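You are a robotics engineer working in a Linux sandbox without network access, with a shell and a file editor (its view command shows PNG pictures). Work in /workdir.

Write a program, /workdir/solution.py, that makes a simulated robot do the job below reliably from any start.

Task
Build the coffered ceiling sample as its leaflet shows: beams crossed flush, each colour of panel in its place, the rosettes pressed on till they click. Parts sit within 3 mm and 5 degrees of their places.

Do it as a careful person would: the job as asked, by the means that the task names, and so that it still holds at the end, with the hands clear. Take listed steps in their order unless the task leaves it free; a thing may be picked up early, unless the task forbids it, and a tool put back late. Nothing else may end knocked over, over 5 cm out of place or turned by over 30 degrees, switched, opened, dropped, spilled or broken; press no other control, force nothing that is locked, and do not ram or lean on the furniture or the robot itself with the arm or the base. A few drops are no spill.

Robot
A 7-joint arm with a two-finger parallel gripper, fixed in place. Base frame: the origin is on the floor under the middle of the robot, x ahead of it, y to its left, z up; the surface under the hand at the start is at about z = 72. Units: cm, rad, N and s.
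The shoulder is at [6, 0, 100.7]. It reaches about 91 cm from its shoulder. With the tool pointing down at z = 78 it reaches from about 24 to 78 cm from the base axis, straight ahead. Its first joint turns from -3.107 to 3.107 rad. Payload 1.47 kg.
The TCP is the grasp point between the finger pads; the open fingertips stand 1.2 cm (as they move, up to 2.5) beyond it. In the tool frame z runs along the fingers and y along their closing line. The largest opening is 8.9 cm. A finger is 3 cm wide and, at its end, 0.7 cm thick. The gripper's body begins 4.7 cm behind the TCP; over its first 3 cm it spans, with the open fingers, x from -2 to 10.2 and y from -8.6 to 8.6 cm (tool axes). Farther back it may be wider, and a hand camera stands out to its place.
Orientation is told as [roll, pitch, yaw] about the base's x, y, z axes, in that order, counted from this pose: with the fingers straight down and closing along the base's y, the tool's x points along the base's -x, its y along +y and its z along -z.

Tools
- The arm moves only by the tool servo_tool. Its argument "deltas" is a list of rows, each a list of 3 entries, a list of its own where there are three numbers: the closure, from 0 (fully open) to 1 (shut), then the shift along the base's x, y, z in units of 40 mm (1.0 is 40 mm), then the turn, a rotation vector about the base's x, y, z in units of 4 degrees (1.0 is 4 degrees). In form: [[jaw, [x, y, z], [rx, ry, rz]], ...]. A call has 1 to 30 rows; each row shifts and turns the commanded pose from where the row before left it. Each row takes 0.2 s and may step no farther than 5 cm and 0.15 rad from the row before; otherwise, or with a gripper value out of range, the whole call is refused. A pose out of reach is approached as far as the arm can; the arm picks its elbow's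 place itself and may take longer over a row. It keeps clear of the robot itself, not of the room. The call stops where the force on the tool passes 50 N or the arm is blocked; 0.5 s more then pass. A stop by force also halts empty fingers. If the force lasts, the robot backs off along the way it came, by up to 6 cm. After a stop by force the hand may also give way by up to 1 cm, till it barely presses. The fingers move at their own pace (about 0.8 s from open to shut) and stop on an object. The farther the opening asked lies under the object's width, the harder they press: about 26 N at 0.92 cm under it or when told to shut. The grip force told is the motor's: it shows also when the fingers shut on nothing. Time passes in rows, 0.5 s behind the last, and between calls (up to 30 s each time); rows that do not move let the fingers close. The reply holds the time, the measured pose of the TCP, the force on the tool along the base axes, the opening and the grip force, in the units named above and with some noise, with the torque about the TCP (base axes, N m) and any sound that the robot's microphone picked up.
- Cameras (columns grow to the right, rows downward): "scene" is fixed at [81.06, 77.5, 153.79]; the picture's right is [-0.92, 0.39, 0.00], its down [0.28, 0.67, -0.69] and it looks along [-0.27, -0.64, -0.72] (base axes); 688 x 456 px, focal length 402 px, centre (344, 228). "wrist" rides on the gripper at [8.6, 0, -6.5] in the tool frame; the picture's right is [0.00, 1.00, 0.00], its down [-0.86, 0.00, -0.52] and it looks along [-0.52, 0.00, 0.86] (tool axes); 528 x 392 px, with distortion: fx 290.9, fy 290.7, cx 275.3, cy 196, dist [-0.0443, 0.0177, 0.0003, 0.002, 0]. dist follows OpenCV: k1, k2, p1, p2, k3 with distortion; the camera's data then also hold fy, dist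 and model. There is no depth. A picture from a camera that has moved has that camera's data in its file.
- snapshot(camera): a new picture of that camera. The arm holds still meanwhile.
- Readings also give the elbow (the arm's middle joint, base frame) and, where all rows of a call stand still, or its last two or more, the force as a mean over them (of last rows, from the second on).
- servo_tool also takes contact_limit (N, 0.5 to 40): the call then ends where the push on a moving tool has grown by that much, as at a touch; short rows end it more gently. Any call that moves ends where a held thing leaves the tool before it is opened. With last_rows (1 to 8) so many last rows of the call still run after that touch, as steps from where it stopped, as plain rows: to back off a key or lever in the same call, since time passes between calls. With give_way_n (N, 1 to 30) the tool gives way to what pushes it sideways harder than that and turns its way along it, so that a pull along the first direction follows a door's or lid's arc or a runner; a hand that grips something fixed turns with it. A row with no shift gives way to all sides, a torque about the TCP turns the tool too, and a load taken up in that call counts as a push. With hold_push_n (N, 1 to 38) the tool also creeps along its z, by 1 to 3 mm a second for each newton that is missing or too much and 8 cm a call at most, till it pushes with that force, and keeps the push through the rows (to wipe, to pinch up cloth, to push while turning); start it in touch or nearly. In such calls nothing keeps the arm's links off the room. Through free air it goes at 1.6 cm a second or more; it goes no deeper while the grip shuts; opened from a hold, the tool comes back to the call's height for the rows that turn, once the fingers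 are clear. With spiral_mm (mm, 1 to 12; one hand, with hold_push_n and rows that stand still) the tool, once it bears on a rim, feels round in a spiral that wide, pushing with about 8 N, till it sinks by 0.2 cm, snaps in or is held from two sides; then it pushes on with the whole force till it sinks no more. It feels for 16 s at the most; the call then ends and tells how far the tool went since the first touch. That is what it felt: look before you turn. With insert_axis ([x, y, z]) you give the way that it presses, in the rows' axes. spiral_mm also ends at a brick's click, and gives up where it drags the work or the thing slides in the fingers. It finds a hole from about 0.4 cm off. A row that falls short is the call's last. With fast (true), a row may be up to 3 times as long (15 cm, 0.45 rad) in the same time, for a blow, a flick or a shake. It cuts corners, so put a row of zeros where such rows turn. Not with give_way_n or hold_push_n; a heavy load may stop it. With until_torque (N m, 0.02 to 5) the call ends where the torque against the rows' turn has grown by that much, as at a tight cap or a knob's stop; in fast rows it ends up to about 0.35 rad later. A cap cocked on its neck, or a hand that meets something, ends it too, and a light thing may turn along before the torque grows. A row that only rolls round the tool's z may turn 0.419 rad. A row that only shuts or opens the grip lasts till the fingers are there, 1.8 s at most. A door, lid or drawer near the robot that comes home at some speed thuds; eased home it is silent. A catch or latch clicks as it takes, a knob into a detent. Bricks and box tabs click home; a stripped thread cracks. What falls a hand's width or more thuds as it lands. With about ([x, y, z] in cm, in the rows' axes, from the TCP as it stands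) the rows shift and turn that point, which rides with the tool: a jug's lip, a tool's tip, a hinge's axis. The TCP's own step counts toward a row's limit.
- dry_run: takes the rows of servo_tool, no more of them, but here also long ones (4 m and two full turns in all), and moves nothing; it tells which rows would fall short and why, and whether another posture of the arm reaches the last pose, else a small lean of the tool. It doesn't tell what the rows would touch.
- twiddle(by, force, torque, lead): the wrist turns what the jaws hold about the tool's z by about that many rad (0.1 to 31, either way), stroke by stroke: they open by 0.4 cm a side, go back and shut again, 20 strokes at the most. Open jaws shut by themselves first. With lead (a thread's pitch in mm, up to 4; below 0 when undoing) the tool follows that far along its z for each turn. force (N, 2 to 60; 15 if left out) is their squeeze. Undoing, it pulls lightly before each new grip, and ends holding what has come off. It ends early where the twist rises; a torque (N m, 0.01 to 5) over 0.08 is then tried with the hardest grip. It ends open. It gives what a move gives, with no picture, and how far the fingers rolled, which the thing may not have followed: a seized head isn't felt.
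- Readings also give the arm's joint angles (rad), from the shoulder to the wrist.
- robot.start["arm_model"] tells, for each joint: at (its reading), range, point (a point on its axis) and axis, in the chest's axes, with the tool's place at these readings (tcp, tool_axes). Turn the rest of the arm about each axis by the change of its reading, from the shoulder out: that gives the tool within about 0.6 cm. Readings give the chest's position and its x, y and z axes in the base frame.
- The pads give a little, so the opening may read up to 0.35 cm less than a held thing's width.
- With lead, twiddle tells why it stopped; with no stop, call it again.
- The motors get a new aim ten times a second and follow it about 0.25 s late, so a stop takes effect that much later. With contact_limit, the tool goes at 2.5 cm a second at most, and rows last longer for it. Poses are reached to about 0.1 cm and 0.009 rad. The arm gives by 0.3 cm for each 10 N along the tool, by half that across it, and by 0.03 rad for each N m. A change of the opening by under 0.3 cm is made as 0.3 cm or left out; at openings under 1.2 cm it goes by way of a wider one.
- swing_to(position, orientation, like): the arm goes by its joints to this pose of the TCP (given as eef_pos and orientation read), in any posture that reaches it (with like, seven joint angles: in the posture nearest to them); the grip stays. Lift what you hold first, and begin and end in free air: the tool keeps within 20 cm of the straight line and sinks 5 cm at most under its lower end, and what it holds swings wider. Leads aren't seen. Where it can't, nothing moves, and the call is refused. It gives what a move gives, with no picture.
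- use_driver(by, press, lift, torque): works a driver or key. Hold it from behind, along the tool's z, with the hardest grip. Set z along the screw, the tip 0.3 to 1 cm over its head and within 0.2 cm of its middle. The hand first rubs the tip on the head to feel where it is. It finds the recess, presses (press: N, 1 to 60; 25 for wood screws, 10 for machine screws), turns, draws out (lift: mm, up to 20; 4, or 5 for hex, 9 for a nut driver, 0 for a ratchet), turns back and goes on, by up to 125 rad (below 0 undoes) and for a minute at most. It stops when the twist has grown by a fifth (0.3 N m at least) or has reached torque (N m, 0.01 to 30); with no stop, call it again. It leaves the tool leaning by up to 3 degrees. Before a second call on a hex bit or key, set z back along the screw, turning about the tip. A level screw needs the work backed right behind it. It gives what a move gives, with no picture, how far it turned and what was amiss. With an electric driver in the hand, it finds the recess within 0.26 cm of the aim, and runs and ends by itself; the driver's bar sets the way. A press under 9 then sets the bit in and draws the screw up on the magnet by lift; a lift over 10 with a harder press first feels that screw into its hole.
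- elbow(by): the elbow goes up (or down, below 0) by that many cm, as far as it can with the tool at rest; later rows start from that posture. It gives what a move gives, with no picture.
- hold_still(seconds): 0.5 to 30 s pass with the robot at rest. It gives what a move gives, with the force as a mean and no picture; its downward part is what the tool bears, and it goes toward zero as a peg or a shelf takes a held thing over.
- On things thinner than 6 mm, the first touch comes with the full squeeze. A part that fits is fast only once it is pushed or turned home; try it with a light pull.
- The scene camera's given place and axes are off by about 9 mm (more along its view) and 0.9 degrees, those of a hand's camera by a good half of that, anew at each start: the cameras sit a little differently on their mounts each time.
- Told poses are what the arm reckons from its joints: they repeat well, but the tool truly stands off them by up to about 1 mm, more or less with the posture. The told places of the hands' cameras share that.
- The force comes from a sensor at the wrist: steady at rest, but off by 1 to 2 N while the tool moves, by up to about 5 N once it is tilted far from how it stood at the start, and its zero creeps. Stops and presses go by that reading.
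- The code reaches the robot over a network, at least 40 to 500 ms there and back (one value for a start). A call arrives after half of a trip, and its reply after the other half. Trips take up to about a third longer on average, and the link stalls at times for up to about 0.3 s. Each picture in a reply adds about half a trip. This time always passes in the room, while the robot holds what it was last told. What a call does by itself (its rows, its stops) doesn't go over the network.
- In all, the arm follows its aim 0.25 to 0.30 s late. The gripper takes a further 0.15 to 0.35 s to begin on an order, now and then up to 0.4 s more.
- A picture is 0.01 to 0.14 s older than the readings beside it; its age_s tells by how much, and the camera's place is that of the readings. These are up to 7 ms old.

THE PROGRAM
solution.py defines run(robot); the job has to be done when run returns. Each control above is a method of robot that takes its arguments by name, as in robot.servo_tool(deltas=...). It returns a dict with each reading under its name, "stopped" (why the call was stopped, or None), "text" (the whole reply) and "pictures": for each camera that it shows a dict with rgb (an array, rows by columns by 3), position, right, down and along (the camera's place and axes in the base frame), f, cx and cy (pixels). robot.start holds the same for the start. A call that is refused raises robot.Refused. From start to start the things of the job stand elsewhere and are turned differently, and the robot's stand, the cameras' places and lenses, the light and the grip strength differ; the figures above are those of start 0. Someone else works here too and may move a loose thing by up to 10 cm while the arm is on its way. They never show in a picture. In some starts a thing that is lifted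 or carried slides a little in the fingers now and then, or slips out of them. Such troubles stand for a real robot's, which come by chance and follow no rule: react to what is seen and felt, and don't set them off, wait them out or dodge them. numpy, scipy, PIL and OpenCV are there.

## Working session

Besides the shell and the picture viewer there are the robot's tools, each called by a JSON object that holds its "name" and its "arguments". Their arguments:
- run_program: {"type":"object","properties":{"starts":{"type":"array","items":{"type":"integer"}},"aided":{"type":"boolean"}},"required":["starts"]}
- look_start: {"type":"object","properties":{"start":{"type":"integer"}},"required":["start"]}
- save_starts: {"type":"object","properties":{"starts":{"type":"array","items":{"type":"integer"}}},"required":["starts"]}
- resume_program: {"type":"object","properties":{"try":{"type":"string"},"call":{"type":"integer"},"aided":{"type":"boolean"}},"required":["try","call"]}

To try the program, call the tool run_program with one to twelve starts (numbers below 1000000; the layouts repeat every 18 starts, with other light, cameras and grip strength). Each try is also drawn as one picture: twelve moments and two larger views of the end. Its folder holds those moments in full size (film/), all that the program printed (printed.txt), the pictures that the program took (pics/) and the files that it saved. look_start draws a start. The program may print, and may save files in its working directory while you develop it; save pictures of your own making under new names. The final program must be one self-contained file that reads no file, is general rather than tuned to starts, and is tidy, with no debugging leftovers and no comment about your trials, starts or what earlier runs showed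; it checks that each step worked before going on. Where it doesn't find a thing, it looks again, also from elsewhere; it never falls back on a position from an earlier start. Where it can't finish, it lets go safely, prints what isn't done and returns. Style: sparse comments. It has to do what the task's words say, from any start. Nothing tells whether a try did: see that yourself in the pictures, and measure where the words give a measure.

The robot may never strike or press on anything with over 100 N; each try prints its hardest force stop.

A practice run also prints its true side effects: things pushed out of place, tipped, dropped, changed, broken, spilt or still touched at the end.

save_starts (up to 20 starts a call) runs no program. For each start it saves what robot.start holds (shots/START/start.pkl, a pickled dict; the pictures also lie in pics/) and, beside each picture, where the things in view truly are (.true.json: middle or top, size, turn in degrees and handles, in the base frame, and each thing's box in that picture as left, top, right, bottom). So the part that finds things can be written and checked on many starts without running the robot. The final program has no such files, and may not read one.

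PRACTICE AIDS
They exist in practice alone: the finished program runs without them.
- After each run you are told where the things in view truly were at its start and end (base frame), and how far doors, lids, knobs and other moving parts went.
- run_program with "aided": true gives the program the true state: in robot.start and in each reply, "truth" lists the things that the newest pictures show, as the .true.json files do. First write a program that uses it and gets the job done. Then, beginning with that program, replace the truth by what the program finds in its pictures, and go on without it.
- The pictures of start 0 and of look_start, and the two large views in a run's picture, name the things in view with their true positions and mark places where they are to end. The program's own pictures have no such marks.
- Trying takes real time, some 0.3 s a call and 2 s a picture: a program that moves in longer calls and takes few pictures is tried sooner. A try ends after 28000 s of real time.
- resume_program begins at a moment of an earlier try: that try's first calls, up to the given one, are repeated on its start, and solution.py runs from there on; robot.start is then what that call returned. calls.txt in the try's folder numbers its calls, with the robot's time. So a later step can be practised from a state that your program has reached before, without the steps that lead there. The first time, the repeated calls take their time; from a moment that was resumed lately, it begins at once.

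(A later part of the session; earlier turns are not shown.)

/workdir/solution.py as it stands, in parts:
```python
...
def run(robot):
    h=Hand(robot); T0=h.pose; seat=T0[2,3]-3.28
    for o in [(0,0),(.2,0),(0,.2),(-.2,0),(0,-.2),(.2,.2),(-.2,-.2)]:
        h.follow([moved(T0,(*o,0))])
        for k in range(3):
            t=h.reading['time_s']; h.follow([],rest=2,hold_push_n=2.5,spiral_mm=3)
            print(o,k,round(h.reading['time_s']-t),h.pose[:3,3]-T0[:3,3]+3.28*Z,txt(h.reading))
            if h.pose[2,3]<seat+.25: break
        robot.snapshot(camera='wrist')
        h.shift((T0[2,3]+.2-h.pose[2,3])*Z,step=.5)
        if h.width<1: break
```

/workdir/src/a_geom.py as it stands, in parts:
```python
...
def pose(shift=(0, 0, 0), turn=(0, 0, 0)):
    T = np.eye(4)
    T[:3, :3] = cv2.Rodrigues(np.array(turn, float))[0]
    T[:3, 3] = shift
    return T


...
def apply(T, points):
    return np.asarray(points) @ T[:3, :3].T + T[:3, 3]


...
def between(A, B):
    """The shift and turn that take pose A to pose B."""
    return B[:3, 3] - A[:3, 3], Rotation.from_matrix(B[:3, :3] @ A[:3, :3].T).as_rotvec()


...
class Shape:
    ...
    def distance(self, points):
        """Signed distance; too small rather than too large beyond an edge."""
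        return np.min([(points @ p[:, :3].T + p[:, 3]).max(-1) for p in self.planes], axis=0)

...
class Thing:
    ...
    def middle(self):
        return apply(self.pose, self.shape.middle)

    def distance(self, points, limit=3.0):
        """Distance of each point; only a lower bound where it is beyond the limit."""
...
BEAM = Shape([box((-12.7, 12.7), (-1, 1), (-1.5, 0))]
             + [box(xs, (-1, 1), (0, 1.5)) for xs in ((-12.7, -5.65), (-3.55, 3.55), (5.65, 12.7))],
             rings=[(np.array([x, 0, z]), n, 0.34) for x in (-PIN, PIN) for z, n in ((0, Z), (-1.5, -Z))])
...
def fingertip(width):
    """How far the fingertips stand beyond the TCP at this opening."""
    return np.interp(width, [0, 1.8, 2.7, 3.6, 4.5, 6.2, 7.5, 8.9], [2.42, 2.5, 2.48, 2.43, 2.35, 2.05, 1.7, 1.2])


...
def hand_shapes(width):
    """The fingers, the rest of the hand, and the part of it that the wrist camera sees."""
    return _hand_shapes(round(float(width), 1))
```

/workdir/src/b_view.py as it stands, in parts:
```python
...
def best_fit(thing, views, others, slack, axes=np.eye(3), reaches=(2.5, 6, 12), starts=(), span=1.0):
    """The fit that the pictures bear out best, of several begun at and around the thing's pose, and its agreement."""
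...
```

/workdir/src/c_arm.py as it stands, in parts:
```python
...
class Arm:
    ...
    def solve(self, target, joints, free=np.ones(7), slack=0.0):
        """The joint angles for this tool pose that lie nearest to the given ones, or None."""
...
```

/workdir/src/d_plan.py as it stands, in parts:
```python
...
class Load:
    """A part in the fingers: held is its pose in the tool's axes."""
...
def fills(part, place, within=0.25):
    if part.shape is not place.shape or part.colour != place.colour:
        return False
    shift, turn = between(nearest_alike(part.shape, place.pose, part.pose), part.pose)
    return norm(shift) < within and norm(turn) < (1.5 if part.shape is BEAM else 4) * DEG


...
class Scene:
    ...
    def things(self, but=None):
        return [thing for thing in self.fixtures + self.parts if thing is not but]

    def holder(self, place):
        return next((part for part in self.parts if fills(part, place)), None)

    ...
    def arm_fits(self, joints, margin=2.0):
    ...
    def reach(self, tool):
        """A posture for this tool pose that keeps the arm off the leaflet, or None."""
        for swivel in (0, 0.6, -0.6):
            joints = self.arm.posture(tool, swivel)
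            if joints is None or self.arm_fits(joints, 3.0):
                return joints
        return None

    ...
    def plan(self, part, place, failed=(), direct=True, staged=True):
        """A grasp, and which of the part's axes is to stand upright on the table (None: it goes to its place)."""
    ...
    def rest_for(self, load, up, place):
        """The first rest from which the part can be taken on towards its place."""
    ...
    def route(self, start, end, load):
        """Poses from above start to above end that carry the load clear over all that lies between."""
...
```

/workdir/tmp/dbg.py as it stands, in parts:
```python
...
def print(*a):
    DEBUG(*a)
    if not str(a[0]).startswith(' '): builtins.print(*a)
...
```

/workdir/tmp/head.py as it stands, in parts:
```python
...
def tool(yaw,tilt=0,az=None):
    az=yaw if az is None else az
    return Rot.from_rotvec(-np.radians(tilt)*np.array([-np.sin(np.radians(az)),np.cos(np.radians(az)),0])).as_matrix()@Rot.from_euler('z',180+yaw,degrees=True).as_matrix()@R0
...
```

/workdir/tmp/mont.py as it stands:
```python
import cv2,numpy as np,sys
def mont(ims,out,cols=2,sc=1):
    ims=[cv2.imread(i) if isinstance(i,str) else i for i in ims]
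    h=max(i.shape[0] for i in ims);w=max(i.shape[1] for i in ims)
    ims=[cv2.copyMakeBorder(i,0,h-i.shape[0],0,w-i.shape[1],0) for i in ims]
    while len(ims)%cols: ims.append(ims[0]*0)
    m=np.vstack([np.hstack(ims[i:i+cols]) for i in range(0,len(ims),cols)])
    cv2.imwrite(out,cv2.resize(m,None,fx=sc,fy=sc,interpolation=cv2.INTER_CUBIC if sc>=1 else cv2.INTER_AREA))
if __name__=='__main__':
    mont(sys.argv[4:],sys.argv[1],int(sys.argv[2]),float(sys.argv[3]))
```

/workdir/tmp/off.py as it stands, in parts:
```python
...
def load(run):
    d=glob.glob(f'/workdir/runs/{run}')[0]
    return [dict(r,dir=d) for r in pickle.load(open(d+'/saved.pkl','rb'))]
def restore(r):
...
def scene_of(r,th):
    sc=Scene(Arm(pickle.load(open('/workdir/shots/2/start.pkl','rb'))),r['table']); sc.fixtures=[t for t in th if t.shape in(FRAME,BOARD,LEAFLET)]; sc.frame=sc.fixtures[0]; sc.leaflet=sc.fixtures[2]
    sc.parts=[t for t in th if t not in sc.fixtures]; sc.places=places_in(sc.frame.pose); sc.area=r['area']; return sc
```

{"name": "resume_program", "arguments": {"try": "011_start8", "call": 198}}

```text
start 8: the program ran to its end; ended at 766 s after 42 calls; force stops 0; side effects: none; picture: runs/017_start8/film.png
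truly, at the start (base frame, cm): 
truly, at the end (base frame, cm): ceiling beam middle [62.6, 5.0, 75.5], turned -90.0 degrees; ceiling beam middle [53.4, 5.0, 75.5], turned -90.0 degrees; ceiling beam middle [58.0, 0.4, 75.5], turned -180.0 degrees; ceiling beam middle [58.0, 9.7, 75.5], turned -180.0 degrees; coffer panel middle [58.0, 5.0, 75.8], turned 90.0 degrees; coffer panel middle [72.9, -27.1, 73.8], turned 100.0 degrees; coffer panel middle [72.1, -38.8, 73.8], turned 77.0 degrees; coffer panel middle [61.4, -15.3, 73.8], turned 93.0 degrees; coffer panel middle [58.1, 14.3, 75.8], turned 90.0 degrees; coffer panel middle [60.1, -40.8, 73.8], turned 102.0 degrees; coffer panel middle [37.6, -11.3, 73.8], turned 86.0 degrees; coffer panel middle [67.2, 5.1, 75.8], turned 90.0 degrees; rosette middle [70.0, 50.0, 72.8], turned 63.0 degrees; rosette middle [62.5, 51.4, 72.8], turned 79.0 degrees; rosette middle [45.9, 41.3, 72.8], turned 55.0 degrees; rosette middle [49.5, 50.1, 72.8], turned 106.0 degrees
(0, 0) 0 22 [ 0.31 -0.13  0.53] mean force: [0.13, 0.13, 2.2] went: [0.29, -0.13, -0.01]
(0, 0) 1 17 [ 0.53 -0.05  0.52] mean force: [0.13, -0.01, 2.83] went: [0.25, 0.07, 0.0]
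(0, 0) 2 17 [0.75 0.2  0.54] mean force: [0.14, -0.04, 2.8] went: [0.2, 0.24, 0.0]
(0.2, 0) 0 22 [0.44 0.3  0.55] mean force: [-0.12, -0.1, 2.35] went: [0.2, 0.29, 0.0]
(0.2, 0) 1 17 [0.71 0.47 0.55] mean force: [-0.05, -0.09, 2.84] went: [0.27, 0.17, 0.0]
(0.2, 0) 2 17 [1.01 0.42 0.57] mean force: [0.09, -0.12, 2.8] went: [0.3, -0.04, 0.01]
(0, 0.2) 0 22 [0.29 0.12 0.53] mean force: [0.04, -0.19, 2.29] went: [0.26, -0.08, 0.01]
(0, 0.2) 1 17 [0.61 0.06 0.53] mean force: [-0.08, -0.25, 2.75] went: [0.31, -0.05, 0.0]
(0, 0.2) 2 17 [0.81 0.24 0.55] mean force: [0.03, -0.27, 2.76] went: [0.21, 0.19, 0.01]
(-0.2, 0) 0 22 [0.1  0.05 0.52] mean force: [0.03, -0.13, 2.46] went: [0.29, 0.06, -0.03]
(-0.2, 0) 1 17 [ 0.43 -0.03  0.57] mean force: [-0.01, -0.14, 3.05] went: [0.36, -0.1, 0.02]
(-0.2, 0) 2 17 [ 0.77 -0.16  0.56] mean force: [0.01, -0.14, 2.99] went: [0.32, -0.11, 0.01]
(0, -0.2) 0 22 [ 0.19 -0.35  0.54] mean force: [0.18, -0.18, 2.39] went: [0.13, -0.24, 0.0]
(0, -0.2) 1 17 [ 0.21 -0.63  0.54] mean force: [0.15, -0.15, 2.85] went: [0.05, -0.28, 0.0]
(0, -0.2) 2 17 [ 0.5  -0.78  0.54] mean force: [0.33, -0.27, 2.84] went: [0.31, -0.18, 0.01]
(0.2, 0.2) 0 22 [0.46 0.05 0.52] mean force: [0.34, -0.13, 2.31] went: [0.22, -0.18, 0.0]
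(0.2, 0.2) 1 17 [0.7  0.12 0.54] mean force: [0.32, -0.35, 2.9] went: [0.24, 0.05, 0.0]
(0.2, 0.2) 2 17 [ 0.63 -0.23  0.53] mean force: [0.41, -0.19, 2.93] went: [-0.07, -0.28, 0.0]
(-0.2, -0.2) 0 22 [-0.15 -0.35  0.54] mean force: [0.56, 0.0, 2.43] went: [0.02, -0.19, -0.01]
(-0.2, -0.2) 1 17 [-0.13 -0.7   0.52] mean force: [0.67, 0.09, 2.98] went: [0.0, -0.32, 0.0]
(-0.2, -0.2) 2 17 [-0.2  -0.96  0.55] mean force: [0.54, 0.18, 3.04] went: [-0.06, -0.27, 0.01]
```

{"name": "resume_program", "arguments": {"try": "011_start8", "call": 106}}

```text
start 8: the program ran to its end; ended at 395 s after 28 calls; force stops 0; side effects: none; picture: runs/018_start8/film.png
truly, at the start (base frame, cm): 
truly, at the end (base frame, cm): 
(0, 0) 0 25 [-0.06 -0.18 -1.67] mean force: [0.16, 0.28, 1.39] went: [-0.06, -0.24, -0.01]
(0.2, 0) 0 25 [ 0.01 -0.04 -1.65] mean force: [0.28, 0.27, 1.4] went: [-0.22, -0.08, -0.01]
(0, 0.2) 0 25 [-0.24  0.04 -1.65] mean force: [0.42, 0.23, 1.54] went: [-0.24, -0.08, -0.01]
(-0.2, 0) 0 25 [-0.46 -0.09 -1.64] mean force: [0.37, 0.31, 1.59] went: [-0.28, -0.04, -0.01]
(0, -0.2) 0 25 [-0.19 -0.32 -1.65] mean force: [0.33, 0.14, 1.61] went: [-0.23, -0.08, -0.04]
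(0.2, 0.2) 0 25 [-0.06  0.46 -1.64] mean force: [0.25, 0.07, 1.74] went: [-0.2, 0.25, 0.0]
(-0.2, -0.2) 0 25 [-0.4  -0.21 -1.64] mean force: [0.18, -0.02, 1.9] went: [-0.22, -0.05, -0.01]
```

```bash
cd /workdir && sed -i 's/h=Hand(robot); T0/h=Hand(robot); h.opening=0; T0/' solution.py
```

```text
(no output)
```

{"name": "resume_program", "arguments": {"try": "011_start8", "call": 198}}

```text
start 8: the program ran to its end; ended at 456 s after 28 calls; force stops 0; side effects: cf panel7 is still touched; picture: runs/019_start8/film.png
truly, at the start (base frame, cm): 
truly, at the end (base frame, cm): ceiling beam middle [62.5, 5.0, 75.5], turned -90.0 degrees; ceiling beam middle [53.4, 5.0, 75.5], turned -90.0 degrees; ceiling beam middle [58.0, 0.4, 75.5], turned 179.0 degrees; ceiling beam middle [58.0, 9.6, 75.5], turned -180.0 degrees; coffer panel middle [58.0, 5.1, 75.8], turned 90.0 degrees; coffer panel middle [72.9, -27.1, 73.8], turned 100.0 degrees; coffer panel middle [72.1, -38.8, 73.8], turned 77.0 degrees; coffer panel middle [61.4, -15.3, 73.8], turned 93.0 degrees; coffer panel middle [58.0, 14.3, 75.8], turned 90.0 degrees; coffer panel middle [60.1, -40.8, 73.8], turned 102.0 degrees; coffer panel middle [37.6, -11.3, 73.8], turned 86.0 degrees; coffer panel middle [67.2, 4.9, 79.3], turned 90.0 degrees; rosette middle [70.0, 50.0, 72.8], turned 63.0 degrees; rosette middle [62.5, 51.4, 72.8], turned 79.0 degrees; rosette middle [45.9, 41.3, 72.8], turned 55.0 degrees; rosette middle [49.5, 50.1, 72.8], turned 106.0 degrees
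(0, 0) 0 8 [-0.02 -0.04  0.06] mean force: [0.07, 0.19, 0.34] went: [-0.02, -0.05, -2.83] OK
(0.2, 0) 0 10 [-0.08 -0.04  0.08] mean force: [-0.51, 0.18, 1.01] went: [-0.4, -0.03, -2.97] OK
(0, 0.2) 0 9 [ 0.   -0.02  0.05] mean force: [-0.29, 0.14, 0.99] went: [-0.04, -0.21, -3.01] OK
(-0.2, 0) 0 23 [ 0.   -0.29  0.04] mean force: [0.14, -0.01, 1.62] went: [0.13, -0.32, 0.0]
(0, -0.2) 0 8 [-0.08 -0.24  0.06] mean force: [-0.43, -0.06, 0.69] went: [-0.04, -0.03, -2.94] OK
(0.2, 0.2) 0 13 [-0.02  0.02  0.06] mean force: [-0.17, -0.32, 1.44] went: [-0.24, -0.15, -2.99] OK
(-0.2, -0.2) 0 9 [-0.13 -0.3   0.08] mean force: [0.07, 0.08, 0.96] went: [-0.01, -0.08, -2.79] OK
```

{"name": "resume_program", "arguments": {"try": "011_start8", "call": 106}}

```text
start 8: the program ran to its end; ended at 410 s after 39 calls; force stops 0; side effects: cf beam2 is still touched; picture: runs/020_start8/film.png
truly, at the start (base frame, cm): 
truly, at the end (base frame, cm): 
(0, 0) 0 24 [-0.1   0.04  0.02] mean force: [0.62, 0.23, 0.68] went: [-0.13, 0.0, -0.07]
(0.2, 0) 0 12 [ 0.5  -0.03  2.53] mean force: [0.0, 0.48, 1.48] went: [0.3, 0.0, -0.52] OK
(0.2, 0) 1 16 [-0.12  0.02  1.72] mean force: [-0.2, 0.92, 1.45] went: [-0.63, 0.04, -0.81] OK
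(0.2, 0) 2 7 [-0.17  0.04  1.28] mean force: [0.46, 0.48, 1.69] went: [-0.06, 0.01, -0.42] OK
(0, 0.2) 0 7 [-0.14  0.06  1.97] mean force: [0.29, 0.1, 0.95] went: [-0.18, -0.14, -0.89] OK
(0, 0.2) 1 5 [-0.12 -0.01  1.44] mean force: [0.42, 0.22, 1.45] went: [-0.01, -0.06, -0.52] OK
(0, 0.2) 2 7 [-0.15  0.05 -0.01] mean force: [1.18, 1.11, 0.9] went: [-0.03, 0.04, -1.43] OK
(-0.2, 0) 0 6 [-0.19  0.04  1.35] mean force: [0.66, 0.56, 0.08] went: [0.04, -0.03, -0.94] OK
(-0.2, 0) 1 11 [-0.14  0.03  1.33] mean force: [-0.32, 0.55, 1.68] went: [0.04, -0.01, -0.02] OK
(-0.2, 0) 2 10 [-0.03  0.01 -0.02] mean force: [0.66, 0.78, 1.41] went: [0.08, -0.01, -1.33] OK
(0, -0.2) 0 6 [-0.21 -0.08  2.32] mean force: [0.21, 0.37, 1.23] went: [-0.23, 0.1, -0.85] OK
(0, -0.2) 1 9 [-0.17  0.03 -0.01] mean force: [0.89, 0.49, 0.86] went: [0.04, 0.06, -2.29] OK
(0.2, 0.2) 0 9 [0.35 0.35 2.84] mean force: [-0.03, 0.02, 1.75] went: [0.18, 0.07, -0.28] OK
(0.2, 0.2) 1 16 [0.49 0.73 2.84] mean force: [-0.2, 0.42, 1.53] went: [0.11, 0.36, 0.01] OK
(0.2, 0.2) 2 17 [-0.28  1.04  2.79] mean force: [-0.27, 0.58, 1.61] went: [-0.77, 0.29, -0.07]
(-0.2, -0.2) 0 8 [-0.18 -0.49  2.25] mean force: [0.01, 0.11, 1.67] went: [0.08, -0.23, -0.82] OK
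(-0.2, -0.2) 1 5 [ 0.   -0.23  2.21] mean force: [0.03, -0.07, 2.19] went: [0.13, 0.22, -0.04] OK
(-0.2, -0.2) 2 22 [-0.11  0.01 -0.06] mean force: [-0.23, 0.18, 1.48] went: [-0.11, 0.27, -2.27] OK
```

```bash
cd /workdir && awk '$2>100 && $2<172' runs/011_start9/calls.txt | tr '\n' '|' | sed 's/ s servo_tool//g'; cat > tmp/t12.py <<'E'
from off import *
R=load('011_start9')
for r in R:
    if r['tag']=='take' and 100<r['time']<170:
        vs,p,o=restore(r); T=r['views'][0][1]; w=r['views'][0][2]
        G=T@pose(HOVER*Z); print(r['time'],G[:3,3],G[:3,0],'open',w,'tip z',G[2,3]-fingertip(w), [ (t.middle.round(1)) for t in o if t.shape is BEAM])
        f=hand_shapes(w)[0]; print([round(t.distance(apply(G,f.skin)).min(),2) for t in o+[p] if t.shape is BEAM])
E
cd tmp; python3 t12.py
```

```text
51 100.6|52 102.0|53 102.1 s snapshot|54 105.8 s swing_to|55 107.4|56 107.6 s snapshot|57 109.4|58 111.9|59 113.7|60 114.8|61 116.2|62 119.1 s swing_to|63 121.0|64 121.1 s snapshot|65 123.3 s swing_to|66 124.4|67 124.5 s snapshot|68 126.8 s swing_to|69 127.8|70 128.0 s snapshot|71 133.0 s swing_to|72 134.9|73 135.0 s snapshot|74 136.6|75 139.0|76 140.7|77 141.8|78 143.5|79 146.3 s swing_to|80 147.9|81 148.1 s snapshot|82 150.4 s swing_to|83 151.4|84 151.5 s snapshot|85 153.8 s swing_to|86 154.8|87 155.0 s snapshot|88 160.0 s swing_to|89 161.8|90 161.9 s snapshot|91 163.5|92 165.9|93 167.8|94 169.5|95 170.7|107.4 [56.708 31.46  76.07 ] [ 1.    -0.011 -0.002] open 3.200000000000001 tip z 73.61778977777378 [array([62.5,  5. , 75.5]), array([65.8, 35.2, 73.4]), array([55.6, 40.6, 73.4])]
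[np.float64(10.69), np.float64(0.19), np.float64(5.09), np.float64(0.55)]
134.9 [58.178 31.514 75.99 ] [ 1.    -0.002 -0.002] open 3.200000000000001 tip z 73.53783777761377 [array([62.5,  5. , 75.5]), array([65.8, 35.2, 73.4]), array([55.6, 40.6, 73.4])]
[np.float64(10.74), np.float64(0.12), np.float64(4.99), np.float64(0.57)]
161.8 [49.21 31.58 74.79] [ 1.    -0.007  0.   ] open 3.200000000000001 tip z 72.33777777777779 [array([62.5,  5. , 75.5]), array([65.8, 35.2, 73.4]), array([55.6, 40.6, 73.4])]
[np.float64(11.31), np.float64(2.37), np.float64(5.16), np.float64(0.58)]
```

```bash
cd /workdir && cat > solution.py <<'E'
def run(robot):
    r=robot.start; print(r['eef_pos'],r['wrist_force'],r['ft_torque'],r['gripper_width'],r['stopped'])
    robot.snapshot(camera='wrist'); robot.snapshot(camera='scene')
E
```

```text
(no output)
```

{"name": "resume_program", "arguments": {"try": "011_start9", "call": 59}}

```text
start 9: the program ran to its end; ended at 114 s after 2 calls; force stops 0; side effects: cf beam2 is still touched; picture: runs/021_start9/film.png
truly, at the start (base frame, cm): ceiling beam middle [56.6, 25.2, 73.5], turned 177.0 degrees; ceiling beam middle [56.8, 31.5, 73.5], turned 180.0 degrees; ceiling beam middle [66.0, 35.3, 73.5], turned -180.0 degrees; ceiling beam middle [55.8, 40.7, 73.5], turned 178.0 degrees; coffer panel middle [68.1, -17.1, 73.8], turned 80.0 degrees; coffer panel middle [69.3, -26.7, 73.8], turned 96.0 degrees; coffer panel middle [69.9, -40.4, 73.8], turned 96.0 degrees; coffer panel middle [57.5, -16.6, 73.8], turned 95.0 degrees; coffer panel middle [57.3, -26.8, 73.8], turned 96.0 degrees; coffer panel middle [58.8, -39.1, 73.8], turned 62.0 degrees; coffer panel middle [47.6, -16.6, 73.8], turned 100.0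 degrees; coffer panel middle [42.6, -27.0, 73.8], turned 95.0 degrees; coffer panel middle [45.3, -39.4, 73.8], turned 95.0 degrees; rosette middle [68.2, 47.6, 72.8], turned 108.0 degrees; rosette middle [60.6, 47.8, 72.8], turned 87.0 degrees; rosette middle [52.1, 51.7, 72.8], turned 102.0 degrees
truly, at the end (base frame, cm): ceiling beam middle [62.6, 5.0, 75.5], turned -90.0 degrees; ceiling beam middle [56.8, 31.5, 73.5], turned 180.0 degrees; ceiling beam middle [66.0, 35.3, 73.5], turned -180.0 degrees; ceiling beam middle [55.8, 40.7, 73.5], turned 178.0 degrees; coffer panel middle [68.1, -17.1, 73.8], turned 80.0 degrees; coffer panel middle [69.3, -26.7, 73.8], turned 96.0 degrees; coffer panel middle [69.9, -40.4, 73.8], turned 96.0 degrees; coffer panel middle [57.5, -16.6, 73.8], turned 95.0 degrees; coffer panel middle [57.3, -26.8, 73.8], turned 96.0 degrees; coffer panel middle [58.8, -39.1, 73.8], turned 62.0 degrees; coffer panel middle [47.6, -16.6, 73.8], turned 100.0 degrees; coffer panel middle [42.6, -27.0, 73.8], turned 95.0 degrees; coffer panel middle [45.3, -39.4, 73.8], turned 95.0 degrees; rosette middle [68.2, 47.6, 72.8], turned 108.0 degrees; rosette middle [60.6, 47.8, 72.8], turned 87.0 degrees; rosette middle [52.1, 51.7, 72.8], turned 102.0 degrees
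[56.76, 31.6, 76.58] [-0.3, -0.1, 0.6] [0.0, -0.01, 0.01] 3.23 stopped in row 6: the force on the tool changed by as much as was asked; the commanded pose now lies on the row's line, as far along as the tool got
```

```bash
cd /workdir && grep -A3 'rosette (+5, +5) from' runs/011_start5/log.txt | head -8; cat > tmp/t13.py <<'E'
from off import *
R=load('011_start5')
r=[r for r in R if r['tag']=='take' and r['time']>929][0]
vs,p,o=restore(r); sc=scene_of(r,o+[p]); pl=sc.places[-1]
t=time.time(); g,up=sc.plan(p,pl); print(time.time()-t,g.tool[:3,3],g.tool[:3,2],g.joints,up, sc.reach(g.tool))
L=Load(p,inv(g.tool)@p.pose,g.width); end=sc.rest_for(L,up,pl); print(end[:3,3],end[:3,2])
q=sc.reach(g.tool)
for T in sc.route(g.tool,end,L):
    q2=sc.arm.solve(T,q,slack=.5); print(T[:3,3],norm(apply(T,-24.7*Z)-sc.arm.shoulder).round(2),q2, q2 is not None and sc.arm_fits(q2)); q=q if q2 is None else q2
E
cd tmp; python3 t13.py
```

```text
rosette (+5, +5) from [72.509 50.908 72.903] [0. 0. 1.] up [-0. -0.  1.] 929.1
    seen 0.75 [ 0.038  0.013 -0.002] [-0.     0.    -0.187] tilt 45
    grip 2.39 [0.002 0.006 0.   ] [-0.2 -0.8  1.4]
rosette (+5, +5): the arm can't carry the part there
--
rosette (+5, +5) from [72.532 50.854 72.821] [0. 0. 1.] up [-0. -0.  1.] 984.9
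    seen 0.79 [0.033 0.035 0.   ] [ 0.     0.    -0.319] tilt 45
    grip 2.39 [ 0.081 -0.037 -0.007] [-0.2 -0.5  0.9]
2.3253443241119385 [72.138 50.016 74.984] [ 0.271  0.653 -0.707] [ 0.09   1.22   0.74   1.238 -0.23   0.274 -0.766] [-0. -0.  1.] [ 0.276  1.446  0.717  0.843 -0.216  0.379 -0.806]
[57.108 39.629 74.907] [ 0.653  0.271 -0.707]
[72.138 50.016 76.484] 68.75 [ 0.265  1.407  0.713  0.878 -0.216  0.383 -0.788] True
[70.239 48.693 76.484] 65.49 [ 0.223  1.265  0.621  1.168 -0.228  0.175 -0.617] True
[68.344 47.378 76.474] 62.41 [ 0.253  1.143  0.502  1.37  -0.206  0.013 -0.458] True
[66.455 46.071 76.465] 59.53 [ 0.333  1.036  0.365  1.53  -0.15  -0.12  -0.321] True
[64.571 44.771 76.455] 56.86 [ 0.449  0.948  0.224  1.666 -0.059 -0.225 -0.214] True
[62.694 43.477 76.446] 54.42 [ 0.584  0.882  0.091  1.781  0.06  -0.304 -0.139] True
[60.824 42.19  76.436] 52.21 [ 0.726  0.835 -0.028  1.879  0.197 -0.359 -0.087] True
[58.962 40.907 76.426] 50.24 [ 0.869  0.805 -0.134  1.959  0.347 -0.393 -0.051] False
[57.108 39.629 76.417] 48.52 [ 1.016  0.788 -0.233  2.023  0.506 -0.406 -0.025] False
```

```bash
cd /workdir && cat > tmp/t14.py <<'E'
from off import *
for run in sorted(glob.glob('../runs/011_*')):
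    r=[r for r in load(os.path.basename(run)) if r['tag']=='stock'][-1]
    vs,p,th=restore(r); sc=scene_of(r,th); out=[]; t=time.time()
    for pl in sc.places:
        h=sc.holder(pl)
        if not h: continue
        seen,s=best_fit(h,vs,sc.things(h),SEATED,reaches=(2.5,6),span=0)
        d=between(h.pose,seen.pose)
        out.append('%.2f/%.2f%s'%(s,norm(d[0]),'' if fills(seen,pl) else '!'))
    print(run[-7:],len(vs),round(time.time()-t),*out)
E
cd tmp; python3 t14.py
```

```text
_start3 3 2 0.76/0.07 0.79/0.04 0.74/0.05 0.76/0.06 0.65/0.06 0.60/0.08 0.70/0.04 0.63/0.07 0.61/0.03 0.77/0.06 0.63/0.10 0.73/0.05 0.62/0.09 0.48/0.01 0.50/0.02 0.51/0.02 0.51/0.03
_start5 3 1 0.00/0.00 0.00/0.00 0.00/0.00 0.00/0.00 0.00/0.00 0.00/0.00 0.00/0.00 0.00/0.00 0.00/0.00 0.00/0.00 0.00/0.00 0.00/0.00 0.00/0.00 0.00/0.00 0.00/0.00 0.00/0.00
_start6 3 2 0.77/0.07 0.76/0.08 0.74/0.07 0.72/0.06 0.64/0.01 0.58/0.07 0.67/0.06 0.61/0.12 0.59/0.12 0.74/0.03 0.65/0.03 0.74/0.03 0.64/0.14 0.49/0.03 0.56/0.02 0.52/0.03 0.55/0.01
_start7 3 2 0.70/0.07 0.76/0.01 0.68/0.11 0.73/0.07 0.59/0.07 0.57/0.04 0.69/0.04 0.59/0.04 0.56/0.04 0.72/0.03 0.58/0.07 0.72/0.09 0.62/0.06 0.63/0.01 0.65/0.03 0.63/0.02 0.67/0.01
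_start8 3 2 0.72/0.11 0.74/0.04 0.69/0.12 0.74/0.14 0.61/0.15 0.55/0.13 0.69/0.13 0.58/0.16 0.60/0.14 0.69/0.10 0.59/0.12 0.75/0.14 0.64/0.14 0.59/0.03 0.62/0.04 0.60/0.04 0.66/0.04
_start9 3 2 0.74/0.05 0.70/0.01 0.71/0.11 0.75/0.12 0.58/0.07 0.57/0.09 0.63/0.10 0.56/0.05 0.60/0.05 0.72/0.10 0.58/0.04 0.71/0.08 0.58/0.03 0.56/0.03 0.60/0.02 0.55/0.04 0.59/0.02
```

View /workdir/runs/011_start8/film.png

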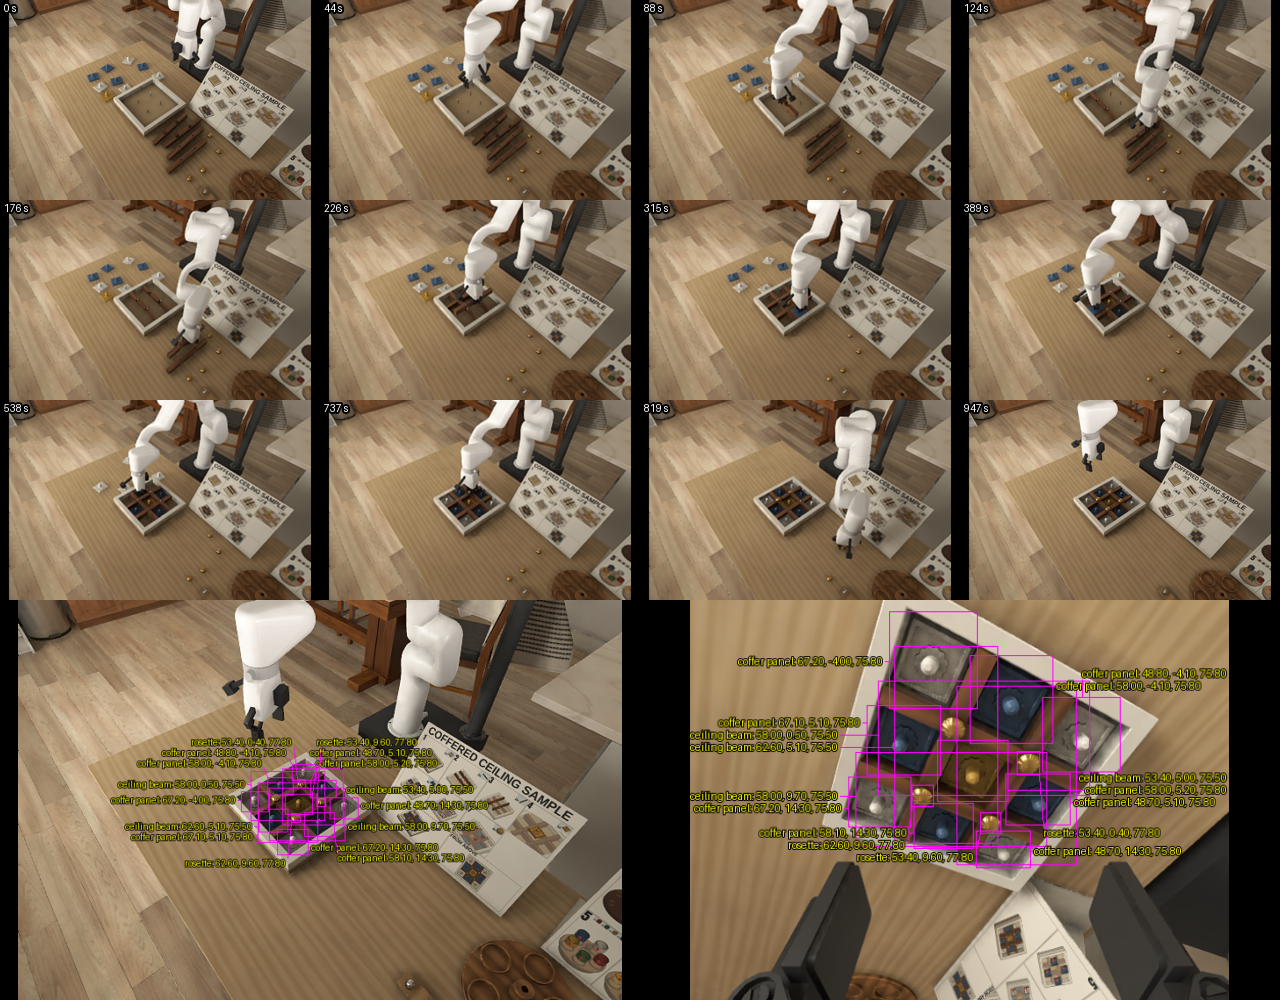

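```bash
cd /workdir && ls shots/3 shots/3/pics; cat > tmp/t15.py <<'E'
from off import *
out=[]
for s in range(18):
    st=pickle.load(open(f'../shots/{s}/start.pkl','rb')); p=st['pictures']['scene']
    R=np.array([p['right'],p['down'],p['along']]); 
    u,v=np.meshgrid(np.linspace(5,66,240),np.linspace(1,0,120))
    P=np.stack([40.6-14.7*v,u,72+26.5*v],-1); L=(P-p['position'])@R.T
    out.append(cv2.remap(np.asarray(p['rgb'])[...,::-1].copy(),np.float32(L[...,0]/L[...,2]*p['f']+p['cx']),np.float32(L[...,1]/L[...,2]*p['f']+p['cy']),cv2.INTER_CUBIC))
mont(out,'a.png',4,1.3)
E
cd tmp; python3 t15.py
```

```text
shots/3:
pics
start.pkl

shots/3/pics:
000_scene.json
000_scene.png
000_scene.true.json
000_wrist.json
000_wrist.png
000_wrist.true.json
```

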